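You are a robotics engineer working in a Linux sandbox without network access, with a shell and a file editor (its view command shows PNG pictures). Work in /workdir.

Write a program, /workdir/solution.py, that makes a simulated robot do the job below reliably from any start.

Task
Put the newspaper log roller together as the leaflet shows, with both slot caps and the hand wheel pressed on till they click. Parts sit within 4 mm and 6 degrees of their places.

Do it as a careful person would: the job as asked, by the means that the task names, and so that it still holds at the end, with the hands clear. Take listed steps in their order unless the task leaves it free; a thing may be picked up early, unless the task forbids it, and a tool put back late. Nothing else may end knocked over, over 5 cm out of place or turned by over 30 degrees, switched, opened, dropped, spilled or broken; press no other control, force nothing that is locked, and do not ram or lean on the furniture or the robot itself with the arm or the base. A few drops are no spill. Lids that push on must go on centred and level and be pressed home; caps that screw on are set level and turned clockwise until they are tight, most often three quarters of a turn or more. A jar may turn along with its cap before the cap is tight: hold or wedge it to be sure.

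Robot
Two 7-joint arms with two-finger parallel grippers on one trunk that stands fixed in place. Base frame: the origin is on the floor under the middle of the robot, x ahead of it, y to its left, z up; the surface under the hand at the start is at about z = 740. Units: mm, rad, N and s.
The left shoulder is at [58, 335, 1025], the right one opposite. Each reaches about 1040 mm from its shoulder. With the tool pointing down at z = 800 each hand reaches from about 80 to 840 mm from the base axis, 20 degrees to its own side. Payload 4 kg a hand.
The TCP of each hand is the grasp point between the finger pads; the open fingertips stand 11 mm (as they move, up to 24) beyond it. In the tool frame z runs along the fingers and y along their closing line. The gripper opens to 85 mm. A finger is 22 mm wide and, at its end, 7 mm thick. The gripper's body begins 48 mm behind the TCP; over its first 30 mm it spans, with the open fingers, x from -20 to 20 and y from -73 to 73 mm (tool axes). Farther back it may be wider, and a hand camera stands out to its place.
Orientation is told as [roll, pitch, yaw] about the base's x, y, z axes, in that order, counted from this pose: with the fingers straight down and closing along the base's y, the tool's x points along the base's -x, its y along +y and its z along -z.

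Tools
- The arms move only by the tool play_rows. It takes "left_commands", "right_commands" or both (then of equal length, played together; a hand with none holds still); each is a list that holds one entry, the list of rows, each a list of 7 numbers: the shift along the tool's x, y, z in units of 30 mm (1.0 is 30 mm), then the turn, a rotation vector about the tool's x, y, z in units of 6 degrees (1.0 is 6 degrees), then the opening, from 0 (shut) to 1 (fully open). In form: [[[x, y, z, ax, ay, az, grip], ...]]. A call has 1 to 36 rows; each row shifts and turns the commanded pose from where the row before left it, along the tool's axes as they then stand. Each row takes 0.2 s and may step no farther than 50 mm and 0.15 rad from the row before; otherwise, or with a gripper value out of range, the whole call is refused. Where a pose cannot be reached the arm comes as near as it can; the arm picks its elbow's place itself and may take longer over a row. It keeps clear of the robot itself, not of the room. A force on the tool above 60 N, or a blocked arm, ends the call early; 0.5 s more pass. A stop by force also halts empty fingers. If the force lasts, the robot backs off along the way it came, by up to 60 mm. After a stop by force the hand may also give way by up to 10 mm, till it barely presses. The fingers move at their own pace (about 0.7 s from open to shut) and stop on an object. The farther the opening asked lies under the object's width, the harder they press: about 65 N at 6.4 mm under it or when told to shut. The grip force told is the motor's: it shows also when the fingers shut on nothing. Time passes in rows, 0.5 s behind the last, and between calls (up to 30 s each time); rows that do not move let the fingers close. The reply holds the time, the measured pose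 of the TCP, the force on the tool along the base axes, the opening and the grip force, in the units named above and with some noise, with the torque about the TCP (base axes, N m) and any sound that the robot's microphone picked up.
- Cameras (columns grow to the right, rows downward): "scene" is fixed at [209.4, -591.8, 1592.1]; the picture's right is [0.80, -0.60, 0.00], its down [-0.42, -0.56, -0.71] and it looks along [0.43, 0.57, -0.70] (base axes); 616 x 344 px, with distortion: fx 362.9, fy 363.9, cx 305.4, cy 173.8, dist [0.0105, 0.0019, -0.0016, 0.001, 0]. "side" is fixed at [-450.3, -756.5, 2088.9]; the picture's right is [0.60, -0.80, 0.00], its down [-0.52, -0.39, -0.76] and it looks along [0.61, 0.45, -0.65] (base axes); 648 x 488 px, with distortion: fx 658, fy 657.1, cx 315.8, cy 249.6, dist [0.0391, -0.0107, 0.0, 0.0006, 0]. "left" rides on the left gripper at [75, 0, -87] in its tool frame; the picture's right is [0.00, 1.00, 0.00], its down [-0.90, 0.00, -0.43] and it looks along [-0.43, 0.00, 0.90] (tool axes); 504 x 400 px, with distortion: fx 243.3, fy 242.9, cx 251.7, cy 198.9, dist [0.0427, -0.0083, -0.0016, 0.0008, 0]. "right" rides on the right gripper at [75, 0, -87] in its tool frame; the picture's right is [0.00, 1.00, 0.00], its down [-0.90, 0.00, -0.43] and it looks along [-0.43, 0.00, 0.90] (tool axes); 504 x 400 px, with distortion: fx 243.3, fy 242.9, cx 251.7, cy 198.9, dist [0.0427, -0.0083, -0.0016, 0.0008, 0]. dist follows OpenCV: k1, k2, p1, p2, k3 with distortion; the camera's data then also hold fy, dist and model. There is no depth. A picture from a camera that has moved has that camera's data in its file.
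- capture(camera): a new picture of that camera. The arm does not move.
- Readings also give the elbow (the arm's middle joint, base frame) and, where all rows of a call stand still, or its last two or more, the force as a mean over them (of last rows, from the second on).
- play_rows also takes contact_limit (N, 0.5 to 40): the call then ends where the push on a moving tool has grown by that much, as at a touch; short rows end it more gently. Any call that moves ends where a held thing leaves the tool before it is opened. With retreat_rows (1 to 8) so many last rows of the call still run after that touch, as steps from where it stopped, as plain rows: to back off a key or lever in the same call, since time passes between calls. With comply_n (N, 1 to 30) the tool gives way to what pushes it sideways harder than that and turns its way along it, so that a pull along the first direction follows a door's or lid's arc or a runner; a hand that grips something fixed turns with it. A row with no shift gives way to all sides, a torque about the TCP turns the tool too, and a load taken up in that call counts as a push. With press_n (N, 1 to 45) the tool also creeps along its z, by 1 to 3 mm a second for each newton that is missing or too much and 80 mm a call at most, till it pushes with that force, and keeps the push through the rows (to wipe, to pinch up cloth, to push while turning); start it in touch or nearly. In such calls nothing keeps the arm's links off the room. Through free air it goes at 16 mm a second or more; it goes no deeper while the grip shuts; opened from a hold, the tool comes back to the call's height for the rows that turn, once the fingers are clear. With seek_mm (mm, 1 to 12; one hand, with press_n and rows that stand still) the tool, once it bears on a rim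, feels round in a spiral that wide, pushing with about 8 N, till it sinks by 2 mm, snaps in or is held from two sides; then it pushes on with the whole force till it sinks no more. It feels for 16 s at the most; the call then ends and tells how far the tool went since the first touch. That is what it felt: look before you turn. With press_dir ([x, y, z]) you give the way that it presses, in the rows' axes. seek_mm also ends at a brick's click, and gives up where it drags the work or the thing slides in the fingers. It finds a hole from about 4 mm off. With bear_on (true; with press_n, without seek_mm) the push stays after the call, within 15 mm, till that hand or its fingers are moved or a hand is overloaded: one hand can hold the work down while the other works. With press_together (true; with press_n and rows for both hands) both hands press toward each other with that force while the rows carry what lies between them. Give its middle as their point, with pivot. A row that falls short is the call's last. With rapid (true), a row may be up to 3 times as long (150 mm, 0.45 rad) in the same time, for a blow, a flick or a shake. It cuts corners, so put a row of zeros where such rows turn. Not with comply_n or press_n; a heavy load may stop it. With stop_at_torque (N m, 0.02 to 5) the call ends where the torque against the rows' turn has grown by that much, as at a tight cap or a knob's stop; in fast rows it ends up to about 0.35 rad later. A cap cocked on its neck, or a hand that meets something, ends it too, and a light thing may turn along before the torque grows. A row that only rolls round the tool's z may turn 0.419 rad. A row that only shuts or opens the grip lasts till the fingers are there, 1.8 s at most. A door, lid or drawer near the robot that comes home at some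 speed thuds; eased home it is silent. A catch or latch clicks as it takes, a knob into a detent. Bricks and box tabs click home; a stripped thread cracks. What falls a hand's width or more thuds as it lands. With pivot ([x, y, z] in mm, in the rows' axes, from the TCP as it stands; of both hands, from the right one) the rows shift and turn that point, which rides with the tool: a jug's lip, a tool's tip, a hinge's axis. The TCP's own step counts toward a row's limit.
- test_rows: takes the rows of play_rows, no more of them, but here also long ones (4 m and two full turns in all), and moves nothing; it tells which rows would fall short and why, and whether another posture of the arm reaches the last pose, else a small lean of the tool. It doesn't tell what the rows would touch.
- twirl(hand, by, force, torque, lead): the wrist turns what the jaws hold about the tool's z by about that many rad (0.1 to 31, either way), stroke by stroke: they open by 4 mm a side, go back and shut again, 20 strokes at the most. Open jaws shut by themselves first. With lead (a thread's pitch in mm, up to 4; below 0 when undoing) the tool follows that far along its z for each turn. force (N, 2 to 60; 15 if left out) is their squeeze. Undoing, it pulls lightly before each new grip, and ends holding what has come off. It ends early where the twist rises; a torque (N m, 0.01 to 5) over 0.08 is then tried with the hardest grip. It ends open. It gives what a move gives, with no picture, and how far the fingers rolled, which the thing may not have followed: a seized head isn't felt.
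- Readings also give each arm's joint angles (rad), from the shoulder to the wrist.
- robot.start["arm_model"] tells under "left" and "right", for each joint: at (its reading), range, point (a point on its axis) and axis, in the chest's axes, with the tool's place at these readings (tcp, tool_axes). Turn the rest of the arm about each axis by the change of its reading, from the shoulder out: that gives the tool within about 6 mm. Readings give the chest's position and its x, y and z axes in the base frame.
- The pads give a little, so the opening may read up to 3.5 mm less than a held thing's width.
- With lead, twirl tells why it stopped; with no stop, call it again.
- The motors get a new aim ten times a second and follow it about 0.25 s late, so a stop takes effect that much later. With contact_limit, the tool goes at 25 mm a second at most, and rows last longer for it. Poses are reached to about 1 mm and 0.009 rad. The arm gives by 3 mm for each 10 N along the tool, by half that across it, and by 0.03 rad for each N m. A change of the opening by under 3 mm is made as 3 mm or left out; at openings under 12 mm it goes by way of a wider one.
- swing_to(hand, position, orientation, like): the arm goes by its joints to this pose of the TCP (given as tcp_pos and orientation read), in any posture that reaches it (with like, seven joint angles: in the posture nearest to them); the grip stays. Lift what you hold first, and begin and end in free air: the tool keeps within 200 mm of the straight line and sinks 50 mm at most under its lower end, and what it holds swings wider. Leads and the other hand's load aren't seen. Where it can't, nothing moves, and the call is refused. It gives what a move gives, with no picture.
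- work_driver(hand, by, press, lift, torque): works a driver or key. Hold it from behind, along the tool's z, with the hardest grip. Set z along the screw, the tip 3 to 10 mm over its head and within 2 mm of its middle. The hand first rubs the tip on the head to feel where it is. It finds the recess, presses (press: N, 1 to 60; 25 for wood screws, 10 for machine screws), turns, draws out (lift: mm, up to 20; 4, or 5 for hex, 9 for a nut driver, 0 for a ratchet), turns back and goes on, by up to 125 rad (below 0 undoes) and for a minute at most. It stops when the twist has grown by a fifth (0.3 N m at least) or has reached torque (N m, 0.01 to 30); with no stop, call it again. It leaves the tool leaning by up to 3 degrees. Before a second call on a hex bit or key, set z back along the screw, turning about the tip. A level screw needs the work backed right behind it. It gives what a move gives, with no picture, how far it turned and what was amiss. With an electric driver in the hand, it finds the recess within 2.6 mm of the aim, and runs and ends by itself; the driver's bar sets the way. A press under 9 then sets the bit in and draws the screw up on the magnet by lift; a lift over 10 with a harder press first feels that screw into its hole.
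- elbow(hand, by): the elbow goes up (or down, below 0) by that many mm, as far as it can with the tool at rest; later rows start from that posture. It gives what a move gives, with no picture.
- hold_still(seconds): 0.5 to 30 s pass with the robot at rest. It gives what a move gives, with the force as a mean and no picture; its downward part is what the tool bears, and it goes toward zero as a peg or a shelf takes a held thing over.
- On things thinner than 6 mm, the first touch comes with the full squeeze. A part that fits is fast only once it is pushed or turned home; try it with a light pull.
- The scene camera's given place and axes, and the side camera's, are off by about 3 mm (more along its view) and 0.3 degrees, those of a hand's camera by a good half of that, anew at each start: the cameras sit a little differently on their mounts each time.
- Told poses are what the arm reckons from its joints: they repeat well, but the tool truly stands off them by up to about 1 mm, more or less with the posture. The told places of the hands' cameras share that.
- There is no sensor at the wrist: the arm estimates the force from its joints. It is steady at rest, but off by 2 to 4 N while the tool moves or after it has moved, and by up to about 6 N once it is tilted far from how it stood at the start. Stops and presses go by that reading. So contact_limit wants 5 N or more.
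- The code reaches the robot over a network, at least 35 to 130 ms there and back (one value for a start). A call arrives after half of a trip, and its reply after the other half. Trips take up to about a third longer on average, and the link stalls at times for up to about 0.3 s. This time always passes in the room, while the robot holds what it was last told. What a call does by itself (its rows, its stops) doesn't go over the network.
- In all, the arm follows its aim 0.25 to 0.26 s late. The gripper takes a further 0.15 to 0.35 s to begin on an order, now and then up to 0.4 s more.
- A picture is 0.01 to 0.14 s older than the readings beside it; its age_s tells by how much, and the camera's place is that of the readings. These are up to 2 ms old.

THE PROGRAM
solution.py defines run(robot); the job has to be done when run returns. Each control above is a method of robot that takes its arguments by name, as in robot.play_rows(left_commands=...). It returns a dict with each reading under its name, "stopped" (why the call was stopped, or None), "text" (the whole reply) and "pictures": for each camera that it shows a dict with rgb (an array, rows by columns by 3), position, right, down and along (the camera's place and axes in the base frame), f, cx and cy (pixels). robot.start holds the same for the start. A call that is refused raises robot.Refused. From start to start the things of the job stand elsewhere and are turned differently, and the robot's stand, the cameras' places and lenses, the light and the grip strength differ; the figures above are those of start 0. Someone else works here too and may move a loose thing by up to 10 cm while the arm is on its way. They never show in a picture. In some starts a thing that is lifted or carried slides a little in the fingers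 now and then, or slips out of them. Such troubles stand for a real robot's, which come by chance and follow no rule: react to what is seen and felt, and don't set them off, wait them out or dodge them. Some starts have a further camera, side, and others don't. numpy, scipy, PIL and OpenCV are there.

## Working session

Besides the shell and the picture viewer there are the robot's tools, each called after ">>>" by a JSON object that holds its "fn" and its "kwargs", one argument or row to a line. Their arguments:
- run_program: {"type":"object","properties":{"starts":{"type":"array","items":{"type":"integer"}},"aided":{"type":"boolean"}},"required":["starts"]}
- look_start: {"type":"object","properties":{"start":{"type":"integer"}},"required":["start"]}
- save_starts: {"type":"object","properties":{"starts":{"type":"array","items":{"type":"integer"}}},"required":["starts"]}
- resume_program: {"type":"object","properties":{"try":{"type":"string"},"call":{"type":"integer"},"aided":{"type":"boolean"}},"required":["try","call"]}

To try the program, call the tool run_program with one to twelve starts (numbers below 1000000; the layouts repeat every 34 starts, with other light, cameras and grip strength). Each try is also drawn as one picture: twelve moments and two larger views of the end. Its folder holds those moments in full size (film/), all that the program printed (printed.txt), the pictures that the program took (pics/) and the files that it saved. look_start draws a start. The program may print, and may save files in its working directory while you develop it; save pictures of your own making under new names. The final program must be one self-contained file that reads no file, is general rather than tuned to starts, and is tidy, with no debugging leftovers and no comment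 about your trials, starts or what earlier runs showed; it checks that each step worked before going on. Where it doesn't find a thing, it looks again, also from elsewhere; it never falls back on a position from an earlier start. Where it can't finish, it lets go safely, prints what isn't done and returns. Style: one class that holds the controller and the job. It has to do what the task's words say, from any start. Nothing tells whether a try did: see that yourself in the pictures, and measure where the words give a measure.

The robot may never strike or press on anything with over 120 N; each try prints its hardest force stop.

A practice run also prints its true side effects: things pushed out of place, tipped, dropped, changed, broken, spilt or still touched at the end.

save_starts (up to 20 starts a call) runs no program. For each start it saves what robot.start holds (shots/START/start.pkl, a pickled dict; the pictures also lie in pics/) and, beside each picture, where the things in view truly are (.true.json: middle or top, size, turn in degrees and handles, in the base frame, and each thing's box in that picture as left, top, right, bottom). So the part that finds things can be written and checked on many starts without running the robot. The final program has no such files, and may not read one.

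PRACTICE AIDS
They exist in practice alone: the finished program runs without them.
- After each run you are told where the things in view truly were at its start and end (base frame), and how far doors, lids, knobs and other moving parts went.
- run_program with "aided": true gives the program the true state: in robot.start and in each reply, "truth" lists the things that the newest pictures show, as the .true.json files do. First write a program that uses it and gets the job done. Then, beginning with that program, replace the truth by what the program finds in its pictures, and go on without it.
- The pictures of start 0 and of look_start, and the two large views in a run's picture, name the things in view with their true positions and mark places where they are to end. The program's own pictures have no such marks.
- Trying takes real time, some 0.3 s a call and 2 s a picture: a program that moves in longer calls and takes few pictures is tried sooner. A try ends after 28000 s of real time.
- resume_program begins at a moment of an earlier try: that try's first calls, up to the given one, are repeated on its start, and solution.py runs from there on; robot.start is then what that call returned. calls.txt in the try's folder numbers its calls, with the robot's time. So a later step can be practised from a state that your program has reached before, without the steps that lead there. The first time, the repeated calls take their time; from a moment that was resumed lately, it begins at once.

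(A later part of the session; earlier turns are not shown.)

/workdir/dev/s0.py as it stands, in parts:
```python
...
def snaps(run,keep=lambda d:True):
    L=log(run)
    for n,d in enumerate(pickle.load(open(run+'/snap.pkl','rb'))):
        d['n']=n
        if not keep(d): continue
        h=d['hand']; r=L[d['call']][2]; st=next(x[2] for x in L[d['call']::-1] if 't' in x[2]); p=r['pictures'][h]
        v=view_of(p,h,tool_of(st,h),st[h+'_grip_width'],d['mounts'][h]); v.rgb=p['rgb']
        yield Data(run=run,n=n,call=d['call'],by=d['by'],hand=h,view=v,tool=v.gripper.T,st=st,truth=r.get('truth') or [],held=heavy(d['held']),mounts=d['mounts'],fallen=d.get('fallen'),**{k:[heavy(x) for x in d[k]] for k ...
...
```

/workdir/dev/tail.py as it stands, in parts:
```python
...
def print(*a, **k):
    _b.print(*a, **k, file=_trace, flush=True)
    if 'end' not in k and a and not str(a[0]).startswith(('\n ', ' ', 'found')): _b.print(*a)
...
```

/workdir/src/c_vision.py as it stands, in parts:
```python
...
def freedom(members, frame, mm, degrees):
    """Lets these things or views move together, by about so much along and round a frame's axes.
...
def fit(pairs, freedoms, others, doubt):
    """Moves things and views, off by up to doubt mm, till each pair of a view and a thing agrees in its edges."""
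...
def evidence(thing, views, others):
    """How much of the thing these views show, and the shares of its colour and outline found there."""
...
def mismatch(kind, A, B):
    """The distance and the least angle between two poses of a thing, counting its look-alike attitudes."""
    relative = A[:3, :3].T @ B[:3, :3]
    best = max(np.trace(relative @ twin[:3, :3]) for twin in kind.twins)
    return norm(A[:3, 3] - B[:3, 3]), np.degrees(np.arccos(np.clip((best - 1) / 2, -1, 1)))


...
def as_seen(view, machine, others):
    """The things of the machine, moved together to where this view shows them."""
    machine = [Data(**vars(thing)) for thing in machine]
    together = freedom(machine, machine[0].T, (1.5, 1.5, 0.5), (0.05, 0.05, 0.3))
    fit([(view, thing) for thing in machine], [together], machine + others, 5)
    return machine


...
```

```bash
cd /workdir; cat src/e_job.py
```

```text
# The controller and the job

# Where each hand's camera looks over the table: its place, its yaw and its outward tilt in degrees.
SURVEY = dict(right=[(600, -280, 1150, 180, 12), (770, -300, 1150, 180, 15), (690, -60, 1180, 180, 40),
                     (650, 0, 1150, 180, 12), (650, -20, 1040, 250, 12)],
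              left=[(560, 430, 1150, 180, 12), (770, 430, 1150, 180, 18), (740, 170, 1150, 180, 28),
                    (570, 110, 1150, 180, 12), (650, 100, 1040, 110, 12)])
SURVEY_SHIFTS = [(0, 0, 0), (-70, 40, 20), (-30, -50, 30)]
PARKED = dict(left=hand_pose(330, 480, 1060, 3.5), right=hand_pose(330, -480, 1060, 2.8))


class Assembler:
    """Drives the two arms, keeps a model of the table, and works through the leaflet."""

    def __init__(self, robot):
        self.robot, self.state = robot, robot.start
        self.shoulders = {hand: np.array([58, side * 335, 1025.0]) for hand, side in zip(HANDS, (1, -1))}
        self.aims = {hand: self.tool(hand) for hand in HANDS}
        self.openings = dict.fromkeys(HANDS, OPEN)
        self.mounts = dict.fromkeys(HANDS, SAME)
        self.survey_shifts = cycle(SURVEY_SHIFTS)
        self.grasps = {step.kind.name: [grasps(step.kind, hold) for hold in step.kind.grips] for step in STEPS}
        self.machine, self.scenery, self.loose = [], [], []
        self.fallen = {}
        self.hand = self.held = None
        self.clicked = False

    # Moving

    def tool(self, hand=None):
        hand = hand or self.hand
        T = pose(self.state[f'{hand}_tcp_pos'])
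        T[:3, :3] = Rotation.from_euler('xyz', self.state[f'{hand}_orientation']).as_matrix()
        return T @ DOWN

    def reading(self, name):
        return self.state[f'{self.hand}_{name}']

    def play(self, changes, **options):
        """Plays these changes of the tool's pose as rows; returns why they were stopped, if they were."""
        rows = [[*(T[:3, 3] / 30).tolist(), *(turn_of(T) / np.radians(6)).tolist(), self.openings[self.hand] / OPEN]
                for T in changes]
        for first in range(0, len(rows), 36):
            self.state = self.robot.play_rows(**{f'{self.hand}_commands': [rows[first:first + 36]]}, **options)
            self.clicked |= any(word in str(self.state.get('heard')) for word in ('snap', 'click'))
            if self.state['stopped']:
                break
        return self.state['stopped']

    def move(self, *targets, step=40, **options):
        """Moves the tool through these poses; returns why it was stopped, if it was."""
        start = self.aims[self.hand]
        poses = [start, *path(self.shoulders[self.hand], [start, *targets], step)]
        stopped = self.play([inv(a) @ b for a, b in zip(poses, poses[1:])], **options)
        self.aims[self.hand] = self.tool() if stopped else targets[-1]
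        return stopped

    def go(self, *targets, **options):
        """Moves through free air, and makes sure that the hand has arrived with its load."""
        distance = apart(self.aims[self.hand], targets[-1])[0]
        stopped = self.move(*targets, **options)
        miss = apart(self.tool(), targets[-1])[0]
        if distance > 40 or miss > 1.5:
            self.aims[self.hand] = self.tool()
        self.check_load()
        if stopped or miss > 20:
            raise RuntimeError(f'the {self.hand} hand did not arrive ({stopped})')

    def jaws(self, opening):
        self.openings[self.hand] = min(opening, OPEN)
        self.play([SAME, SAME])

    def holding(self):
        return abs(self.reading('grip_width') - self.held.hold.width) < 4 and self.reading('grip_force') > 8

    def check_load(self):
        if self.held and not self.holding():
            raise RuntimeError(f'the {self.held.kind.name} has left the fingers')

    def things(self, but=None):
        loose = [part for part in self.loose if part is not but]
        return self.machine + self.scenery + loose + rests_of(loose)

    def travel(self, target):
        """Goes to this pose, or as far above it as clears everything. A load is carried low."""
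        shoulder, start = self.shoulders[self.hand], self.aims[self.hand]
        points, things = hand_points(round(self.reading('grip_width'))), self.things()
        if self.held:
            points = np.vstack([points, carry(self.held.in_hand, self.held.shape.points[::3])])

        def at(T, height):
            return within_reach(shoulder, shifted(T, UP * (height - T[2, 3])))

        route = [start, *path(shoulder, [start, target], 25)]
        heights = np.r_[start[2, 3], np.full(len(route) - 2, min(start[2, 3], target[2, 3])), target[2, 3]]
        for k, T in enumerate(route):
            while clearance(points, [at(T, heights[k])], things) < 24:
                heights[k] += 10
        rows_apart = np.abs(np.subtract.outer(*[np.arange(len(route))] * 2))
        smooth = (heights - (25 if self.held else 0) * np.maximum(rows_apart - 1, 0)).max(1)
        self.go(*(at(T, height) for T, height in zip(route, smooth)), at(target, heights[-1]))

    def unwind(self):
        """Turns both wrists away from the ends of their travel."""
        for self.hand, side in (('right', 1), ('left', -1)):
            self.play([pose(turn=UP * side * self.reading('joint angles')[6] / 16)] * 8)
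            self.aims[self.hand] = self.tool()

    def use(self, hand):
        """Makes this hand the working one, after the other has gone out of the way."""
        if self.hand not in (None, hand):
            self.travel(PARKED[self.hand])
        self.hand = hand

    # Looking

    def look(self):
        picture = self.robot.capture(camera=self.hand)['pictures'][self.hand]
        return view_of(picture, self.hand, self.tool(), self.reading('grip_width'), self.mounts[self.hand])

    def survey(self):
        """Pictures of the whole table from both hands, each time from other places."""
        views, shift = [], next(self.survey_shifts)
        for hand in ('right', 'left'):
            self.use(hand)
            for *place, yaw, tilt in SURVEY[hand]:
                T = turned(2, yaw) @ turned(1, tilt) @ DOWN
                T = shifted(T, np.add(place, shift) - carry(T, CAMERA))
                (self.travel if self.machine else self.go)(T)
                views.append(self.look())
        return views

    def take_stock(self):
        """Finds the base, the leaflet's stand and the parts, and calibrates the cameras."""
        self.unwind()
        for _ in SURVEY_SHIFTS:
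            views = self.survey()
            if base := find(BASE, views, []):
                self.mounts = calibrate(views, base)
                self.machine = [base]
                self.scenery = list(filter(None, [find(LEAFLET, views, self.machine)]))
                return self.find_parts(views)
        raise RuntimeError('the base is not to be seen')

    def find_parts(self, views):
        """Makes sure of the parts that are not yet on the machine, and looks for those that are missing."""
        self.loose = list(filter(None, [self.found_again(part, views) for part in self.loose]))
        wanted = [step.kind for step in STEPS[len(self.machine) - 1:]]
        for kind in (TROUGH, CHEEK, WHEEL, ROLLER, SPINDLE, BOARD, CAP):
            for _ in range(sum(k is kind for k in wanted) - sum(part.kind is kind for part in self.loose)):
                hints = [thing_at(kind, roller.T @ pose((x, 0, -5)) @ twin, kind.lies[0]) for roller in self.loose
                         if kind is SPINDLE and roller.kind is ROLLER for x in (-56, 56) for twin in HALF_TURN]
                found = self.find_fallen(kind, views) if kind.name in self.fallen else find(kind, views, self.things(), hints)
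                self.loose += filter(None, [found])
        print('found', [(t.kind.name[-5:], t.T[:3, 3].round().tolist(), t.way and [w is t.way for w in t.kind.lies].index(True), round(float(t.score), 2)) for t in self.loose]) #dbg

    def found_again(self, part, views):
        """The part as these views show it, if it lies about where it did."""
        seen = best_of([thing_at(part.kind, part.T, part.way)], views, self.things(but=part))
        return seen if seen.score > SURE else None

    def find_fallen(self, kind, views):
        """Finds a part that may lie anyhow, and looks at it closely from four sides."""
        things, lies = self.things(), [way for way in kind.lies if not way.rest]

        def search(pictures, hints):
            best = find(kind, pictures, things, hints, lies)
            return best if best and best.score > 0.6 else better(best, hunt(kind, pictures, things))

        part = search(views, [thing_at(kind, T) for T in self.fallen[kind.name]])
        if part is None:
            return None
        middle, close = carry(part.T, kind.shape.centre), []
        self.use(min(HANDS, key=lambda hand: norm(middle - self.shoulders[hand])))
        self.loose.append(part)
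        for twist in (-2.3, -0.8, 0.8, 2.3):
            yaw = arm_state(self.shoulders[self.hand], pose(middle) @ DOWN)[1] + twist
            self.travel(shifted(hand_pose(0, 0, 0, yaw) @ pose((40, 0, -60 - kind.shape.radius)), middle))
            close.append(self.look())
        self.loose.pop()
        return search(close, [thing_at(kind, part.T, part.way)]) or part

    def remeasure(self, part, views):
        """Measures a loose part afresh; tells whether a plan made for it still holds."""
        seen = self.found_again(part, views)
        if seen is None or evidence(seen, views[-1:], self.things(but=part) + rests_of([seen])).score < LIKELY:
            raise RuntimeError(f'the {part.kind.name} is no longer where it was')
        print('   seen', round(seen.score, 2), round(evidence(seen, views[-1:], self.things(but=part) + rests_of([seen])).score, 2), np.round(mismatch(part.kind, seen.T, part.T), 1), end='') #dbg
        off, part.T = apart(seen.T, part.T), seen.T
        return np.less(off, 8).all()

    def measure_load(self):
        """Measures the held part in the fingers; returns the shift of the machine that this picture shows."""
        view, held, others = self.look(), self.held, self.scenery + self.loose
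        seen = in_fingers(view, held, others)
        held.in_hand = inv(self.tool()) @ seen.T
        base = as_seen(view, self.machine, others + [seen])[0].T
        slide = held.in_hand @ inv(held.gripped[0]) #dbg
        print('\n   load', slide[:3, 3].round(1), np.degrees(turn_of(slide)).round(1), round(seen.score, 2), 'drift', (base - self.machine[0].T)[:3, 3].round(1), end='') #dbg
        return base @ inv(self.machine[0].T)

    # Picking and placing

    def plan_for(self, parts, goal):
        options = [plan for part in parts for plan in plans(self.shoulders, self.grasps[part.kind.name], part, goal)]
        return easiest(options, self.things())

    def stopovers(self, part):
        """The ways to set a part down on a free spot of the table that both it and the machine are near to."""
        spots = box(range(380, 640, 20), range(-500, 520, 20), (TABLE + 4,))
        room = np.minimum(gap(walls_of(self.things(but=part)), spots) - part.shape.radius, 90)
        spot = spots[np.argmax(room - norm(spots - part.T[:3, 3], axis=1) / 8)] - UP * 4
        for way, yaw in product([way for way in part.kind.lies if not way.rest], range(0, 360, 30)):
            yield goal_for(part.kind, pose(spot) @ turned(2, yaw) @ way.T, depth=10, lie=way)

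    def choose(self, goal):
        """The easiest plan that brings a part to this goal, or else to a stopover where it can be gripped anew."""
        parts = [part for part in self.loose if part.kind is goal.kind]
        if not parts:
            raise RuntimeError(f'the {goal.kind.name} is not to be seen')
        if goal.kind.name in self.fallen:
            parts = [part for part in parts if part.way is not goal.kind.lies[0]][:1] or parts
        if plan := self.plan_for(parts, goal):
            return plan
        options = []
        for stopover in self.stopovers(parts[0]):
            if first := self.plan_for(parts[:1], stopover):
                second = self.plan_for([thing_at(goal.kind, stopover.T, stopover.lie)], goal)
                options.append((first.cost + (second.cost if second else 50 + apart(stopover.lie.T, SAME)[1]), first))
        if not options:
            raise RuntimeError(f'there is no way to take the {goal.kind.name} up')
        return min(options, key=lambda option: option[0])[1]

    def pick(self, plan):
        """Takes the part up; returns False if it turns out to lie otherwise than planned for."""
        part = plan.part
        print('\n ', round(self.state['t']), part.kind.name, plan.hand, round(plan.cost, 1), plan.hold.width, plan.opening, plan.grasp[:3, 3].round(0), plan.grasp[:3, 2].round(2), len(plan.gripped), 'STOPOVER' * bool(plan.goal.lie)) #dbg
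        self.use(plan.hand)
        self.travel(shifted(part.T @ plan.take, UP * 70))
        self.jaws(plan.opening)
        views = [self.look()]
        if not self.remeasure(part, views):
            return False
        self.go(shifted(part.T @ plan.take, UP * 25), part.T @ plan.take, step=10, contact_limit=12)
        if not self.remeasure(part, views + [self.look()]):
            self.draw_off()
            return False
        self.go(part.T @ plan.take, step=5)
        self.jaws(plan.hold.shut)
        self.loose = [thing for thing in self.loose if thing is not part]
        self.scenery += rests_of([part])
        self.held = Data(kind=part.kind, shape=part.shape, hold=plan.hold, gripped=plan.gripped,
                         in_hand=plan.gripped[0], origin=self.aims[self.hand], spots=[part.T, plan.goal.T])
        self.check_load()
        self.go(shifted(self.aims[self.hand], UP * 25), step=9)
        return True

    def line_up(self, plan):
        """Brings the held part before its goal; returns the tool's pose with the part at home."""
        goal, drift = plan.goal, SAME
        before = -goal.way * (goal.depth + 7)

        def home():
            return drift @ goal.T @ plan.twin @ inv(self.held.in_hand)

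        self.travel(shifted(home(), before + UP * 25))
        drift = self.measure_load()
        self.go(shifted(home(), before), step=10)
        for _ in range(3):
            drift = self.measure_load()
            off = apart(self.tool(), shifted(home(), before))
            self.go(shifted(home(), before), step=10)
            if np.less(off, (1.5, 1)).all():
                break
        return home()

    def insert(self, goal, home):
        """Puts the held part in by feel: till it touches, under a light push, then searching. Tells whether it is in."""
        way = goal.way

        def inside():
            return (home - self.tool())[:3, 3] @ way - goal.let_go < min((goal.depth - goal.let_go) / 2, 7)

        self.move(shifted(home, way * (-goal.let_go or 10)), step=3, contact_limit=8)
        print('\n   inserted', bool(self.state['stopped']), (self.tool() - home)[:3, 3].round(1), self.reading('wrist_force'), self.state.get('heard')) #dbg
        for rows, search in ((6, {}), (2, dict(seek_mm=4))):
            self.check_load()
            if not inside() and not goal.lie:
                stopped = self.play([SAME] * rows, press_n=10, press_dir=(home[:3, :3].T @ way).tolist(), **search)
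                self.aims[self.hand] = shifted(self.tool(), way * (0 if stopped else 5))
                print('   sought' if search else '   pushed', (self.tool() - home)[:3, 3].round(1), self.reading('wrist_force'), self.state.get('heard'), (self.state['stopped'] or '')[30:70]) #dbg
        self.check_load()
        return inside() or bool(goal.lie)

    def press_home(self, way):
        """Presses the held part on, a little harder each time; tells whether it has clicked."""
        for lead, force in ((0, 22), (0, 31), (0, 40), (8, 40)):
            if not self.clicked:
                if lead:
                    self.move(shifted(self.aims[self.hand], way * lead), step=3)
                self.move(shifted(self.aims[self.hand], way * 52), step=1.5, contact_limit=force)
                print('   pressed', force, self.tool()[:3, 3].round(1), self.reading('wrist_force'), self.state.get('heard'), bool(self.state['stopped'])) #dbg
        return self.clicked

    def straighten(self, goal, home):
        """Draws back what the pressing has pushed aside: the cheeks have some play in their sockets."""
        def beyond():
            return (self.tool() - home)[:3, 3] @ goal.way

        self.move(shifted(home, goal.way * min(beyond(), -goal.let_go or np.inf)), step=3)
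        for _ in range(5 if goal.kind is WHEEL else 0):
            print('   beyond', round(beyond(), 1), self.reading('wrist_force')) #dbg
            if beyond() < 0.7:
                break
            self.move(shifted(self.aims[self.hand], -goal.way * np.clip(beyond(), 1.5, 3)), step=1.5)
        print('   eased', (self.tool() - home)[:3, 3].round(1), self.reading('wrist_force')) #dbg

    def place(self, plan):
        goal, self.clicked = plan.goal, False
        for _ in range(3):
            home = self.line_up(plan)
            if self.insert(goal, home) and (not goal.click or self.press_home(goal.way)):
                break
            self.go(shifted(self.tool(), -goal.way * (goal.depth + 12)), step=5)
        else:
            raise RuntimeError(f'the {goal.kind.name} does not go home')
        if goal.click or goal.let_go:
            self.straighten(goal, home)
        self.release()
        (self.loose if goal.lie else self.machine).append(thing_at(goal.kind, goal.T, goal.lie))
        self.look() #dbg

    def draw_off(self):
        """Lifts the hand clear of what lies between its fingers, and opens them wide."""
        for rise, step in ((25, 9), (45, 40)):
            if self.aims[self.hand][2, 3] < TABLE + 250:
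                self.go(within_reach(self.shoulders[self.hand], shifted(self.aims[self.hand], UP * rise)), step=step)
        self.jaws(OPEN)

    def release(self):
        self.jaws(self.reading('grip_width') + 5)
        self.held = None
        self.draw_off()

    def let_go(self):
        """Frees the hand; what it still holds goes back to where it was taken from."""
        held = self.held
        if held:
            self.fallen[held.kind.name] = held.spots
            if self.holding():
                self.travel(shifted(held.origin, UP * 35))
                self.move(shifted(held.origin, UP * 20), shifted(held.origin, UP * -3), step=4, contact_limit=8)
        self.release()

    def fit_part(self, step):
        """Brings a part to its place, and starts afresh from a new look whenever something goes wrong."""
        base, done = self.machine[0].T, len(self.machine)
        goal = Data(**{**vars(step), 'T': base @ step.T, 'way': base[:3, :3] @ step.way})
        for _ in range(10):
            try:
                plan = self.choose(goal)
                if self.pick(plan):
                    self.place(plan)
            except RuntimeError as trouble:
                print(f'{trouble}; looking again')
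                print(' TROUBLE', self.state['t'], self.state['stopped'], self.state.get('heard'), self.reading('grip_width'), len(self.robot.log)) #dbg
                self.let_go()
                self.find_parts(self.survey())
                for part in self.loose:
                    if part.kind is goal.kind and not goal.click and np.less(mismatch(goal.kind, part.T, goal.T), 3).all():
                        self.loose = [thing for thing in self.loose if thing is not part]
                        self.machine.append(thing_at(goal.kind, goal.T))
            if len(self.machine) > done:
                return
        raise RuntimeError(f'the {step.kind.name} could not be fitted')

    def run(self):
        try:
            self.take_stock()
            for step in STEPS:
                self.fit_part(step)
        except (RuntimeError, self.robot.Refused) as trouble:
            left = [step.kind.name for step in STEPS[max(len(self.machine) - 1, 0):]]
            print(f'Stopped: {trouble}. Not fitted: {", ".join(left)}.')
        for x, y, yaw, tilt in ((-60, 0, 180, 20), (-20, -100, 180, 15), (-20, 100, 180, 15), (0, -150, 270, 5)): #dbg
            T = turned(2, yaw) @ turned(1, tilt) @ DOWN #dbg
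            self.travel(within_reach(self.shoulders[self.hand], shifted(T, self.machine[0].T[:3, 3] + (x, y, 310) - carry(T, CAMERA)))) #dbg
            self.look() #dbg
        self.travel(PARKED[self.hand])


def run(robot):
    Assembler(robot).run()
```

```bash
cd /workdir; for f in build.py tail.py ev.py sl.py dr.py t1.py p1.py s0.py logs.py exp.py; do echo "#### $f"; cat dev/$f; done; ls runs | tail -40
```

```text
#### build.py
import sys,glob
s=''.join(open(f).read() for f in sorted(glob.glob('/workdir/src/*.py')))
if 'final' in sys.argv: s=''.join(l for l in s.splitlines(True) if '#dbg' not in l)
else:
    drop=next((a[5:] for a in sys.argv if a.startswith('drop=')),'{}'); seed=next((a[5:] for a in sys.argv if a.startswith('seed=')),'0')
    if drop[0]!='{': drop=str(dict.fromkeys('trough cheek spindle roller cap board wheel'.split(),float(drop)))
    s+=f'\n_DROP={drop}; _SEED={seed}\n'+open('/workdir/dev/tail.py').read()
open('/workdir/solution.py','w').write(s)
#### tail.py


# ---- development recorder (not part of the final program)
import pickle as _pickle, time as _time, builtins as _b
_trace = open('trace.txt', 'w')
def print(*a, **k):
    _b.print(*a, **k, file=_trace, flush=True)
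    if 'end' not in k and a and not str(a[0]).startswith(('\n ', ' ', 'found')): _b.print(*a)
class _Recorder:
    def __init__(s, robot):
        s._r = robot; s.start = robot.start; s.Refused = robot.Refused; s.log = [('start', {}, robot.start)]
    def __getattr__(s, name):
        def call(**kw):
            r = getattr(s._r, name)(**kw); s.log.append((name, kw, r)); return r
        return call

_snaps = []
_look = Assembler.look
def _light(t):
    if t is None: return None
    d = dict(T=getattr(t, 'T', None))
    if t.kind.name != 'rest': d.update(kind=t.kind.name, way=None if getattr(t, 'way', None) is None else [w is t.way for w in t.kind.lies].index(True))
    else: d.update(rest=[k.name for k in (CHEEK, SPINDLE, ROLLER, WHEEL) if k.lies[0].rest is t.kind][0])
    if hasattr(t, 'gripped'): d.update(gripped=t.gripped, in_hand=t.in_hand, hold=[g is t.hold for g in t.kind.grips].index(True))
    return d
def _hooked(self, *a, **k):
    import sys
    v = _look(self, *a, **k)
    _snaps.append(dict(call=len(self.robot.log) - 1, by=sys._getframe(1).f_code.co_name, hand=self.hand, mounts=dict(self.mounts), held=_light(self.held),
                       machine=[_light(t) for t in self.machine], scenery=[_light(t) for t in self.scenery], loose=[_light(t) for t in self.loose], fallen=dict(self.fallen)))
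    return v
Assembler.look = _hooked
_travel = Assembler.travel
def _dropping(self, target):
    # practice only: lets a share of the loads fall on the way
    if not (self.held and _DROP) or getattr(self.held, 'tested', 0): return _travel(self, target)
    self.held.tested = 1
    if not hasattr(self, '_rng'): self._rng = np.random.default_rng(int(abs(self.robot.start['left_tcp_pos'][0] * 1000 + self.robot.start['right_tcp_pos'][1] * 10)) + _SEED); self._dropped = {}
    n = len(self.machine)
    if self._dropped.get(n) or self._rng.random() > _DROP.get(self.held.kind.name.split()[1], 0): return _travel(self, target)
    self._dropped[n] = 1; play = self.play; width = self.held.hold.width
    def broken(changes, **k):
        at = int(self._rng.uniform(0, len(changes))); start = max(0, at - 8)
        if start: play(changes[:start])
        rows = [[*(T[:3, 3] / 30).tolist(), *(turn_of(T) / np.radians(6)).tolist(), (self.openings[self.hand] if i < at - 1 else width + 14) / OPEN] for i, T in list(enumerate(changes))[start:at + 5]]
        self.state = self.robot.play_rows(**{f'{self.hand}_commands': [rows]})
        print(' DROPPED', self.held.kind.name, at, len(changes), self.tool()[:3, 3].round()); return 'dropped'
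    self.play = broken
    try: _travel(self, target)
    finally: del self.play
Assembler.travel = _dropping
_run = run
def run(robot):
    global _rec
    _rec = rec = _Recorder(robot); t0 = _time.process_time()
    try: _run(rec)
    finally:
        _pickle.dump(rec.log, open('log.pkl', 'wb')); _pickle.dump(_snaps, open('snap.pkl', 'wb')); print('cpu', round(_time.process_time() - t0, 1), 'calls', len(rec.log), 'pictures', sum(n == 'capture' for n, _, _ in rec.log))
#### ev.py
# end state of aided runs: error of each part from its place
import sys,glob,pickle,numpy as np,re
PL=[('water trough',(0,0,32)),('side cheek',(0,-112,78)),('side cheek',(0,112,78)),('winding spindle',(0,-14,80)),('pressure roller',(0,0,107)),('slot cap',(0,-112,136)),('slot cap',(0,112,136)),('feed board',(-60,0,69)),('hand wheel',(0,-151,80))]
for r in sorted((r for a in sys.argv[1:] for r in glob.glob(f'runs/{a}*')),key=lambda r:(r[:8],int(r.split('start')[1]))):
    try: L=pickle.load(open(r+'/log.pkl','rb')); S=pickle.load(open(r+'/snap.pkl','rb'))
    except Exception as e: print(r,e); continue
    p=S[-1]['machine'][0]['T'][:3,3]; b=np.array([round((p[0]-640)/50)*50+640,round(p[1]/50)*50,740.])
    tr=[t for s in S[-4:] for t in L[s['call']][2].get('truth') or []]
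    out=[]; worst=0
    for n,pl in PL:
        c=[t for t in tr if t['name']==n]
        if not c: out.append(n[-5:]+' ?'); continue
        t=min(c,key=lambda t:np.linalg.norm(t['centre']-b-pl)); e=t['centre']-b-pl; worst=max(worst,np.linalg.norm(e))
        if np.linalg.norm(e)>1.1 or t['tilt']>2 and n not in('winding spindle','pressure roller','hand wheel'): out.append(f"{n.split()[1]} {e.astype(int).tolist()}"+(f" t{t['tilt']}" if t['tilt']>1 else ''))
    T=open(r+'/trace.txt').read(); t=[x[2]['t'] for x in L if 't' in x[2]][-1]
    print(r[5:],f't={t:.0f} worst={worst:.1f}',*out,'| seeks',T.count('sought'),'pushes',T.count('pushed'),'troubles',T.count('TROUBLE'),'STOPPED' if 'Stopped' in T else '')
#### sl.py
# slides and slips of held parts, from the truth of aided runs
from s0 import *
for r in sorted((r for a in sys.argv[1:] for r in glob.glob(f'runs/{a}*')),key=lambda r:(r[:8],int(r.split('start')[1]))):
    L=log(r); held=None; ev=[]; n=0; gf=0
    for i,(nm,kw,x) in enumerate(L):
        if nm!='play_rows': continue
        h='left' if 'left_commands' in kw else 'right'; T=tool_of(x,h); w,f=x[h+'_grip_width'],x[h+'_grip_force']; gf=max(gf,f)
        tr=[t for t in x.get('truth') or [] if t['name'] in KINDS]
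        if held is None:
            if w>8 and f>8 and tr:
                t=min(tr,key=lambda t:norm(t['centre']-T[:3,3])); held=dict(name=t['name'],p=carry(inv(T),t['centre']),t0=x['t'],z0=T[2,3],k=0,tilt=t['tilt'],T=T); n+=1
            continue
        held['k']+=1
        if 'left the tool' in (x['stopped'] or '') or (w<8 and f>8):
            ev.append(f"OUT:{held['name'].split()[1]}@{i} k{held['k']} dt{x['t']-held['t0']:.1f} rise{T[2,3]-held['z0']:.0f}"); held=None; continue
        if f<8: held=None; continue
        c=[t for t in tr if t['name']==held['name']]
        if not c: continue
        t=min(c,key=lambda t:norm(t['centre']-carry(T,held['p']))); p=carry(inv(T),t['centre']); d=T[:3,:3]@(p-held['p'])
        if norm(d)>2.3: ev.append(f"{held['name'].split()[1]}@{i} k{held['k']} {d.round().astype(int).tolist()}"+(f" tilt{t['tilt']}" if 2<t['tilt']<88 else '')+('*' if len(kw)>1 else ''))
        if norm(d)>2.3 or True: held['p']=p
    print(r[5:],f'grip {gf:.0f} carries {n}:','; '.join(ev))
#### dr.py
# after each trouble: where the part truly lay, and what was found
from s0 import *
import re
for r in sorted((r for a in sys.argv[1:] for r in glob.glob(f'runs/{a}*')),key=lambda r:(r[:8],int(r.split('start')[1]))):
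    L=log(r); T=open(r+'/trace.txt').read().split('\n'); last=None; print(r[5:])
    for i,l in enumerate(T):
        if not l.startswith(' TROUBLE'): continue
        why=T[i-1][-70:].replace('; looking again',''); call=int(l.split()[-1]); name=next((k for k in KINDS if k in why),None)
        if why==last and 'left the' not in why and 'home' not in why: continue
        last=why; tr={tuple(t['centre']):t for _,_,x in L[call+6:call+34] for t in x.get('truth') or [] if t['name']==name}
        f=next((x for x in T[i:] if x.startswith('found')),'found []'); found=[x for x in eval(f[6:]) if name and x[0]==name[-5:]]
        print('  ',call,why,'| true',[(*map(int,t['centre']),int(t['yaw']),t['tilt']) for t in tr.values()],'| found',[(*map(int,x[1]),x[2],x[3]) for x in found])
#### t1.py
# trace of calls with the true pose of the thing nearest the hand, in the tool's frame
from s0 import *
L=log(sys.argv[1]); lo,hi=map(int,sys.argv[2:4]); st=None; h='right'
for i,(n,kw,r) in enumerate(L):
    if 't' in r: st=r
    h=kw.get('camera') or ('left' if 'left_commands' in kw else 'right' if 'right_commands' in kw else h)
    if not lo<=i<=hi: continue
    T=tool_of(st,h); s=''
    c=[t for t in r.get('truth') or [] if t['name'] in KINDS]
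    if c:
        t=min(c,key=lambda t:norm(t['centre']-T[:3,3])); s=f"{t['name']} {carry(inv(T),t['centre']).round(1)} at {t['centre']} yaw {t['yaw']} tilt {t['tilt']}"
    o={k:v for k,v in kw.items() if 'commands' not in k and k not in('camera','press_dir')}
    if n=='capture': print(i,'PIC',s)
    else: print(i,h[0],st['t'],T[:3,3],'w',st[h+'_grip_width'],st[h+'_grip_force'],'F',st[h+'_wrist_force'],o or '',(r.get('stopped') or '')[:70],{k:v for k,v in r.items() if 'sound' in k or 'hear' in k} or '', s if '-a' in sys.argv else '')
#### p1.py
# offline planner test on the recorded first survey of runs: plans of all steps
from s0 import *
for r in sorted(r for a in sys.argv[1:] for r in glob.glob(f'runs/{a}*')):
    s=next(snaps(r,lambda d:d['n']==10)); A=Assembler(Data(start=log(r)[0][2])); A.machine,A.scenery,A.loose=s.machine,s.scenery,s.loose; out=[]
    for st in STEPS:
        t0=time.time(); base=A.machine[0].T; g=Data(**{**vars(st),'T':base@st.T,'way':base[:3,:3]@st.way})
        p=A.plan_for([q for q in A.loose if q.kind is st.kind],g)
        if p is None: out.append(f'{st.kind.name} NONE'); p=Data(part=[q for q in A.loose if q.kind is st.kind][0])
        else:
            pk=p.part.T@p.take; pl=g.T@p.twin@p.grasp; ln=lambda T:round(np.degrees(np.arccos(min(1,-T[2,2]))))
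            out.append(f'{st.kind.name[-5:]} {p.hand[0]} c{p.cost:.1f} w{p.hold.width}+{p.opening-p.hold.width} l{ln(pk)}/{ln(pl)} {time.time()-t0:.0f}s')
        A.loose=[q for q in A.loose if q is not p.part]; A.scenery+=rests_of([p.part]); A.machine.append(thing_at(st.kind,g.T))
    print(r[-7:],'|'.join(out))
#### s0.py
# snapshots of a run, as objects
import sys,time,glob; sys.path.insert(0,'dev')
from logs import *
exec(''.join(open(f'src/{n}.py').read() for n in ('a_geo','b_parts','c_vision','d_reach','e_job')))
np.set_printoptions(suppress=True,precision=1,linewidth=200)
KINDS={k.name:k for k in (TROUGH,CHEEK,WHEEL,ROLLER,SPINDLE,BOARD,CAP,BASE,LEAFLET)}
def tool_of(st,h):
    T=pose(st[h+'_tcp_pos']); T[:3,:3]=Rotation.from_euler('xyz',st[h+'_orientation']).as_matrix(); return T@DOWN
def heavy(d):
    if d is None: return None
    if 'rest' in d: return thing_at(KINDS[d['rest']].lies[0].rest,d['T'])
    k=KINDS[d['kind']]
    if 'gripped' in d: return Data(kind=k,shape=k.shape,hold=k.grips[d['hold']],gripped=d['gripped'],in_hand=d['in_hand'])
    return thing_at(k,d['T'],None if d['way'] is None else k.lies[d['way']])
def snaps(run,keep=lambda d:True):
    L=log(run)
    for n,d in enumerate(pickle.load(open(run+'/snap.pkl','rb'))):
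        d['n']=n
        if not keep(d): continue
        h=d['hand']; r=L[d['call']][2]; st=next(x[2] for x in L[d['call']::-1] if 't' in x[2]); p=r['pictures'][h]
        v=view_of(p,h,tool_of(st,h),st[h+'_grip_width'],d['mounts'][h]); v.rgb=p['rgb']
        yield Data(run=run,n=n,call=d['call'],by=d['by'],hand=h,view=v,tool=v.gripper.T,st=st,truth=r.get('truth') or [],held=heavy(d['held']),mounts=d['mounts'],fallen=d.get('fallen'),**{k:[heavy(x) for x in d[k]] for k in('machine','scenery','loose')})
def middle(kind,T): return carry(T,(0,-14,0) if kind is SPINDLE else (0,0,0))
def true_of(s,kind,T):
    c=[t for t in s.truth if t['name']==kind.name]
    return min(c,key=lambda t:norm(t['centre']-middle(kind,T))) if c else None
def true_base(s): 
    p=s.machine[0].T[:3,3]; return np.array([round((p[0]-640)/50)*50+640,round(p[1]/50)*50,740.])
def draw(v,things,s=2,others=None,gamma=.8,at=None,size=100):
    im=cv2.resize(v.rgb[...,::-1],None,fx=s,fy=s,interpolation=cv2.INTER_CUBIC); im=(255*(im/255)**gamma).astype(np.uint8)
    for t in things:
        P,_,_=edges_in_sight(v,t,things if others is None else others)
        if len(P):
            for u in project(v,P): cv2.circle(im,tuple(np.round(((u+.5)*s-.5)*16).astype(int)),12,(0,0,255),-1,cv2.LINE_AA,4)
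    if at is not None:
        x,y=(project(v,np.array([at],float))[0]*s).astype(int); r=size*s; im=np.pad(im,((r,r),(r,r),(0,0)))[max(y,0):max(y,0)+2*r,max(x,0):max(x,0)+2*r]
        im=np.pad(im,((0,2*r-im.shape[0]),(0,2*r-im.shape[1]),(0,0)))
    return np.ascontiguousarray(im)
def label(im,t): cv2.putText(im,t,(4,14),0,.45,(0,255,255),1); return im
def tile(ims,cols,out='view/a.png'):
    ims=list(ims)
    while len(ims)%cols: ims.append(ims[0]*0)
    cv2.imwrite(out,np.vstack([np.hstack(ims[i:i+cols]) for i in range(0,len(ims),cols)]))
def recalibrated(run,keep):
    """snapshots with the present calibration code applied"""
    S=list(snaps(run,lambda d:d['n']<10 or keep(d))); vs=[s.view for s in S[:10]]; old=S[-1].machine[0].T; base=thing_at(BASE,old,BASE.lies[0])
    fit([(v,base) for v in vs],[lying(base)],[],10); M=calibrate(vs,base)
    for s in S[10:]:
        s.view.T=s.view.T@inv(s.mounts[s.hand])@M[s.hand]; s.mounts=M
        for t,st in zip(s.machine,[Data(T=SAME)]+STEPS): t.T=base.T@st.T
    return S[10:]
#### logs.py
import pickle, numpy as np, cv2, sys
def log(run): return pickle.load(open(f'{run}/log.pkl','rb'))
def shots(run):
    out=[]; st=None
    for i,(n,kw,r) in enumerate(log(run)):
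        if 't' in r: st=r
        if n=='capture': out.append((i,kw['camera'],r['pictures'][kw['camera']],st,r.get('truth')))
    return out
def sheet(run,idx=None,out='view/a.png',cols=4,s=1.0,gamma=.8):
    S=shots(run); ims=[]
    for k,(i,h,p,st,_) in enumerate(S):
        if idx is not None and k not in idx: continue
        im=cv2.resize(p['rgb'][...,::-1],None,fx=s,fy=s,interpolation=cv2.INTER_CUBIC); im=(255*(im/255)**gamma).astype(np.uint8)
        cv2.putText(im,f'{k} (call {i}) {h} t={st["t"]}',(5,15),0,.5,(0,0,255),1); ims.append(im)
    while len(ims)%cols: ims.append(ims[0]*0)
    cv2.imwrite(out,np.vstack([np.hstack(ims[i:i+cols]) for i in range(0,len(ims),cols)]))
if __name__=='__main__':
    a=sys.argv; idx=eval(a[2]) if len(a)>2 else None
    sheet(a[1],idx,cols=int(a[3]) if len(a)>3 else 4,s=float(a[4]) if len(a)>4 else 1)
#### exp.py
import sys,glob
s=''.join(open(f).read() for f in sorted(glob.glob('/workdir/src/*.py')))
open('/workdir/solution.py','w').write(s+'\n'+open(sys.argv[1]).read()+open('/workdir/dev/tail.py').read())
007_start30
008_start30
009_start0
009_start5
010_start0
010_start1
010_start13
010_start15
010_start17
010_start2
010_start25
010_start27
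010_start28
010_start30
010_start4
010_start5
011_start30
012_start30
013_start30
014_start30
015_start30
016_start30
017_start0
017_start1
017_start2
017_start3
017_start4
017_start5
018_start10
018_start11
018_start12
018_start3
018_start6
018_start7
018_start8
018_start9
019_start10
019_start11
019_start12
019_start6
```

```bash
cd /workdir; cp -r src /tmp/src_v3; cat > dev/w1.py <<'E'
# check after release, offline
from s0 import *
def verdict(view, machine, others):
    machine = as_seen(view, machine, others); part = machine[-1]; told = part.T
    fit([(view, part)], [freedom([part], None, 2, 2)], machine + others, 6)
    e = evidence(part, [view], machine + others)
    return np.round(mismatch(part.kind, part.T, told),1), round(e.score,2), round(e.seen,2)
res={}
for r in sorted(r for a in sys.argv[1:] for r in glob.glob(f'runs/{a}*')):
    for s in snaps(r,lambda d:d['by']=='place'):
        m,sc,seen=verdict(s.view,s.machine,s.scenery+s.loose)
        res.setdefault(s.machine[-1].kind.name,[]).append(f'{m[0]}/{m[1]}/{sc:.2f}/{seen}')
for k,v in res.items(): print(k,' '.join(v))
E
python3 dev/w1.py 017 018 019
```

```text
base 0.4/2.2/0.21/0.59 1.4/1.0/0.32/0.97 1.2/1.1/0.33/0.63 1.1/0.1/0.50/0.93 1.4/1.0/0.33/0.63 0.6/0.2/0.50/0.93 0.5/0.4/0.32/0.57 0.2/0.3/0.49/0.97 0.6/0.2/0.35/0.51 0.5/0.1/0.46/0.85 0.6/0.5/0.33/0.58 0.0/0.1/0.51/0.97 0.8/0.8/0.25/0.52 1.0/0.2/0.47/0.97 0.3/0.6/0.26/0.56 0.5/0.3/0.48/0.95 0.3/0.2/0.31/0.61 0.3/0.1/0.47/0.95 0.6/0.4/0.30/0.59 0.4/0.2/0.52/0.97 0.8/0.3/0.18/0.77 0.4/0.5/0.40/0.94 0.6/0.3/0.28/0.58 0.3/0.2/0.47/0.96 1.1/0.7/0.44/0.64 0.7/0.2/0.50/0.95
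water trough 2.1/2.1/0.91/0.97 2.2/1.3/0.83/0.97 0.4/1.1/0.79/0.97 0.9/0.4/0.83/0.93 0.9/0.2/1.00/0.9 0.5/0.6/0.84/0.83 1.2/1.8/0.87/0.97 1.0/1.0/0.75/0.99 0.8/0.7/0.91/0.94 0.7/0.4/0.84/0.95 0.7/0.5/0.96/0.95 1.8/1.1/0.87/1.0 1.9/0.9/0.81/0.97 0.2/0.2/0.81/0.99 0.3/0.3/0.81/0.98 0.7/0.7/0.87/0.95 1.5/0.9/0.88/0.97 1.1/0.6/0.80/1.0 1.3/1.3/0.93/0.98 0.4/0.3/0.93/1.0 0.7/0.7/0.45/0.98 0.8/0.4/0.57/0.99 1.6/0.7/0.91/0.97 0.5/0.2/0.84/0.99 0.5/1.1/1.00/0.93 0.9/0.4/0.97/0.84 0.8/0.4/0.99/1.0 0.9/0.2/0.96/1.0 0.8/0.3/0.98/1.0
side cheek 0.0/0.0/0.00/0.0 0.6/0.6/0.99/0.57 0.0/0.0/0.00/0.0 0.8/0.8/0.59/0.71 0.0/0.0/0.00/0.0 0.5/0.7/1.00/0.51 0.5/0.1/0.00/0.38 1.0/0.6/0.66/0.81 0.0/0.0/0.00/0.0 0.5/0.7/0.98/0.61 0.0/0.0/0.00/0.28 1.2/0.9/0.60/0.79 0.0/0.0/0.00/0.0 0.8/0.4/0.97/0.51 0.0/0.0/0.00/0.15 0.5/0.7/0.62/0.75 0.0/0.0/0.00/0.0 0.7/0.5/0.97/0.54 0.1/0.1/0.26/0.19 0.2/0.2/0.59/0.77 0.0/0.0/0.00/0.0 0.6/0.4/1.00/0.57 0.0/0.0/0.00/0.0 0.4/0.7/0.57/0.69 0.0/0.0/0.00/0.0 0.8/0.4/1.00/0.53 0.0/0.0/0.00/0.17 0.6/0.9/0.62/0.78 0.0/0.0/0.00/0.0 0.7/0.4/0.93/0.54 0.0/0.0/0.00/0.35 1.2/1.1/0.68/0.77 0.0/0.0/0.00/0.0 0.3/0.6/1.00/0.47 0.0/0.0/0.00/0.09 1.0/1.1/0.61/0.75 0.0/0.0/0.00/0.0 0.4/1.0/0.71/0.64 0.0/0.0/0.00/0.19 1.4/1.3/0.67/0.74 0.0/0.0/0.00/0.0 0.6/0.2/1.00/0.58 0.1/0.0/0.02/0.4 2.1/0.3/0.66/0.81 0.0/0.0/0.00/0.0 1.2/0.6/0.96/0.52 0.0/0.0/0.00/0.15 2.0/1.4/0.61/0.79 2.2/1.8/0.95/0.89 1.0/0.9/0.92/0.99 0.8/1.7/0.94/0.99 0.0/0.0/0.00/0.0 1.4/1.5/0.98/0.99 1.4/0.7/0.91/0.99
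winding spindle 1.2/0.6/0.03/0.86 0.8/0.1/0.06/1.0 0.5/0.2/0.02/0.89 0.9/0.9/0.03/1.0 0.2/0.5/0.04/0.98 1.1/0.3/0.04/1.0 0.7/1.1/0.01/0.83 1.1/1.0/0.03/0.99 3.3/0.4/0.00/0.87 2.5/0.7/0.03/0.96 3.9/0.1/0.00/0.91 2.0/1.0/0.01/0.97 0.4/0.5/0.01/0.88 0.4/0.7/0.03/1.0 1.0/0.6/0.02/0.87 1.5/0.5/0.04/0.99 0.8/0.4/0.01/0.9 0.9/0.4/0.13/1.0 3.1/0.4/0.00/0.89 3.6/0.8/0.05/0.95 0.2/0.2/0.07/0.95 1.1/0.3/0.06/1.0 1.1/0.5/0.94/0.98 1.3/0.1/0.97/1.0
pressure roller 2.1/0.7/0.98/0.65 0.4/0.3/0.78/0.98 0.5/0.4/0.84/0.66 1.6/0.7/0.92/0.96 1.2/0.6/0.82/0.55 0.6/0.5/0.86/0.76 1.2/0.4/0.72/0.69 2.4/0.9/0.83/0.99 0.9/0.1/0.82/0.65 1.9/0.5/0.88/0.97 2.3/0.2/0.98/0.65 1.0/0.7/0.92/0.97 3.0/1.1/0.74/0.67 1.9/1.1/0.90/0.99 2.2/1.5/0.83/0.67 1.4/0.2/0.96/0.98 1.1/0.3/0.77/0.65 0.9/0.7/0.76/0.99 0.4/0.3/0.80/0.65 0.5/0.4/0.70/0.98 0.7/0.8/0.74/0.67 1.7/0.4/0.95/0.99 1.2/0.2/0.92/0.99 0.6/0.2/0.93/0.99
slot cap 0.0/0.0/0.00/0.0 0.0/0.0/0.00/0.0 0.0/0.0/0.00/0.0 0.3/0.3/0.00/0.0 0.0/0.0/0.00/0.0 0.0/0.0/0.00/0.0 0.0/0.0/0.00/0.0 0.0/0.0/0.00/0.0 0.0/0.0/0.00/0.0 0.0/0.0/0.00/0.0 0.0/0.0/0.00/0.0 2.5/0.4/0.00/0.0 0.0/0.0/0.00/0.0 0.0/0.0/0.00/0.0 0.0/0.0/0.00/0.0 1.0/0.3/0.77/0.07 0.0/0.0/0.00/0.0 0.0/0.0/0.00/0.0 0.0/0.0/0.00/0.0 0.2/0.2/0.00/0.0 0.0/0.0/0.00/0.0 0.0/0.0/0.00/0.0 0.0/0.0/0.00/0.0 0.3/0.0/0.00/0.0 0.0/0.0/0.00/0.0 0.0/0.0/0.00/0.0 0.0/0.0/0.00/0.0 0.8/0.2/0.00/0.0 0.0/0.0/0.00/0.0 0.0/0.0/0.00/0.0 0.0/0.0/0.00/0.0 0.0/0.0/0.00/0.0 0.0/0.0/0.00/0.0 0.0/0.0/0.00/0.0 0.0/0.0/0.00/0.0 0.0/0.0/0.00/0.0 0.0/0.0/0.00/0.0 0.2/0.2/0.00/0.0 0.9/0.3/0.00/0.0 1.6/0.3/0.95/0.67 0.0/0.0/0.00/0.0 0.9/1.2/0.97/0.23 1.1/2.0/0.88/0.57 0.7/2.4/0.90/0.57 0.4/2.0/0.95/0.59
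feed board 1.8/0.6/0.95/0.11 2.3/0.8/0.82/0.21 1.2/0.9/0.94/0.11 1.5/1.2/0.92/0.2 1.5/1.2/0.98/0.11 1.8/1.4/0.99/0.2 1.9/1.1/0.95/0.12 1.6/1.3/0.89/0.19 1.1/0.2/0.93/0.13 0.9/0.5/0.86/0.21 1.3/0.6/0.98/0.11 2.2/0.9/0.93/0.19 0.1/0.5/0.00/0.0 1.0/1.3/0.86/0.63 0.9/0.9/0.91/0.09 0.7/1.1/0.96/0.19 0.8/0.9/0.93/0.09 0.7/1.1/0.94/0.19 0.8/0.7/0.99/0.1 1.0/0.9/0.95/0.19
```

```bash
cd /workdir; ls -t dev | head -5; cat dev/x1.py dev/x2.py; python3 dev/dr.py 018 019
```

```text
w1.py
dr.py
p1.py
s0.py
build.py
def run(robot):
    np.set_printoptions(suppress=True,precision=1)
    A=Assembler(robot); A.hand='left'; A.openings['left']=0; H=A.tool(); known=set(A.state)|{'stopped','text','truth','pictures'}
    def tr():
        c=[t for t in A.state['truth'] if t['name']=='slot cap']; t=min(c,key=lambda t:norm(t['centre']-A.tool()[:3,3])); return t['centre'],t['tilt']
    for dx,dy in [(-3.5,0),(-2.5,0),(0,0),(1,0),(2,0),(0,2),(-2,-3),(1,-2),(-3,2.5)]:
        T=shifted(H,(dx,dy,0)); A.move(T,step=3); p=A.tool()[:3,3]
        st=A.move(shifted(T,(0,0,-17)),step=2,contact_limit=7); q=A.tool()[:3,3]; t0=A.state['t']
        A.play([SAME]*2,press_n=10,seek_mm=4)
        print(dx,dy,q,'->',A.tool()[:3,3],round(A.state['t']-t0,1),tr(),A.reading('wrist_force'),A.state['stopped'],{k:v for k,v in A.state.items() if k not in known})
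        A.aims['left']=shifted(A.tool(),(0,0,-5))
        A.move(shifted(A.tool(),(0,0,H[2,3]-A.tool()[2,3]+5)),step=5); A.aims['left']=A.tool()
def run(robot):
    np.set_printoptions(suppress=True,precision=1)
    A=Assembler(robot); A.hand='right'; A.openings['right']=0; H=A.tool(); way=np.array([0,1.,0])
    def tr(tag):
        print(tag,round(A.state['t'],1),A.tool()[:3,3],A.reading('wrist_force'),A.state.get('heard'),(A.state['stopped'] or '')[:200],[(t['name'][-5:],t['centre'],t['yaw'],t['tilt']) for t in A.state['truth'] if t['name'] in('hand wheel','winding spindle','side cheek')])
    tr('start')
    for F in (18,26,33,40):
        A.move(shifted(A.aims['right'],way*35),step=1.2,contact_limit=F); tr(F)
        if A.state.get('heard'): break
    A.move(shifted(H,(0,-1,0)),step=1.2); tr('back')
    A.jaws(58); tr('open')
    A.move(shifted(A.aims['right'],UP*25),step=9); tr('up')
    A.jaws(85); A.move(shifted(A.aims['right'],UP*60)); A.look(); tr('up')
018_start3
018_start6
018_start7
018_start8
018_start9
018_start10
018_start11
018_start12
019_start6
   35 the water trough has left the fingers | true [(650, 3, 778, -97, 6)] | found [(650, 1, 778, None, 0.61)]
   140 the winding spindle has left the fingers | true [(607, -215, 759, -96, 90)] | found [(594, -214, 753, None, 0.54)]
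   202 the pressure roller has left the fingers | true [(590, -270, 764, -97, 90)] | found [(590, -269, 763, None, 0.76)]
   262 .83 1.0 [1.2 0.1]the slot cap is no longer where it was | true [(532, 206, 748, 8, 0), (388, 382, 748, 122, 0)] | found [(389, 383, 748, 0, 0.92), (533, 206, 748, 0, 0.82)]
   345 the feed board has left the fingers | true [(618, 23, 798, -70, 48)] | found []
   371 the feed board is not to be seen | true [(618, 23, 798, -70, 48)] | found []
019_start10
   95 the winding spindle has left the fingers | true [(699, -11, 857, -165, 74)] | found [(700, -8, 853, None, 0.37)]
   164 the winding spindle does not go home | true [(699, -13, 857, -165, 74)] | found [(698, -1, 852, None, 0.67)]
   228 the pressure roller has left the fingers | true [(701, -217, 767, 111, 96)] | found [(701, -218, 766, None, 0.76)]
   290 the slot cap has left the fingers | true [(543, -88, 748, -109, 0), (504, 264, 748, 90, 0)] | found [(505, 265, 748, 0, 0.92), (542, -88, 748, 0, 0.9)]
   357 the slot cap has left the fingers | true [(690, -112, 876, -90, 0), (696, 294, 748, 114, 180)] | found [(696, 295, 748, 0, 0.93)]
   426 the slot cap does not go home | true [(690, -112, 876, -90, 0), (697, 294, 748, 114, 180)] | found [(697, 295, 747, None, 0.81)]
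   497 the slot cap does not go home | true [] | found [(698, 294, 747, None, 0.81)]
   570 the slot cap does not go home | true [(690, -112, 876, -90, 0), (698, 295, 748, 114, 180)] | found [(698, 295, 747, None, 0.8)]
   641 the slot cap does not go home | true [(690, -112, 876, -90, 0), (697, 293, 748, 114, 180)] | found [(697, 294, 747, None, 0.8)]
   714 the slot cap does not go home | true [(690, -112, 876, -90, 0), (697, 294, 748, 113, 180)] | found [(697, 295, 747, None, 0.81)]
   785 the slot cap does not go home | true [(690, -112, 876, -90, 0), (697, 294, 748, 113, 180)] | found [(698, 295, 747, None, 0.81)]
   856 the slot cap does not go home | true [(690, -112, 876, -90, 0), (697, 294, 748, 113, 180)] | found [(697, 295, 747, None, 0.81)]
019_start11
   34 the water trough has left the fingers | true [(623, 260, 754, -17, 0)] | found [(624, 261, 754, 0, 0.83)]
   119 the side cheek has left the fingers | true [(640, -62, 818, -90, 0), (746, 176, 754, -180, 93)] | found [(747, 177, 754, None, 0.74)]
   173 [ 339. -388.  832.] is out of reach | true [] | found []
   197 [ 338. -387.  832.] is out of reach | true [] | found []
   221 [ 339. -387.  832.] is out of reach | true [] | found []
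   245 [ 339. -386.  832.] is out of reach | true [] | found []
   269 [ 339. -388.  832.] is out of reach | true [] | found []
   293 [ 339. -387.  832.] is out of reach | true [] | found []
   317 [ 340. -387.  832.] is out of reach | true [] | found []
019_start12
   34 the water trough has left the fingers | true [(740, 43, 754, -91, 0)] | found [(741, 45, 754, 0, 0.81)]
   68 there is no way to take the water trough up | true [(740, 43, 754, -91, 0)] | found [(741, 45, 754, 0, 0.81)]
```

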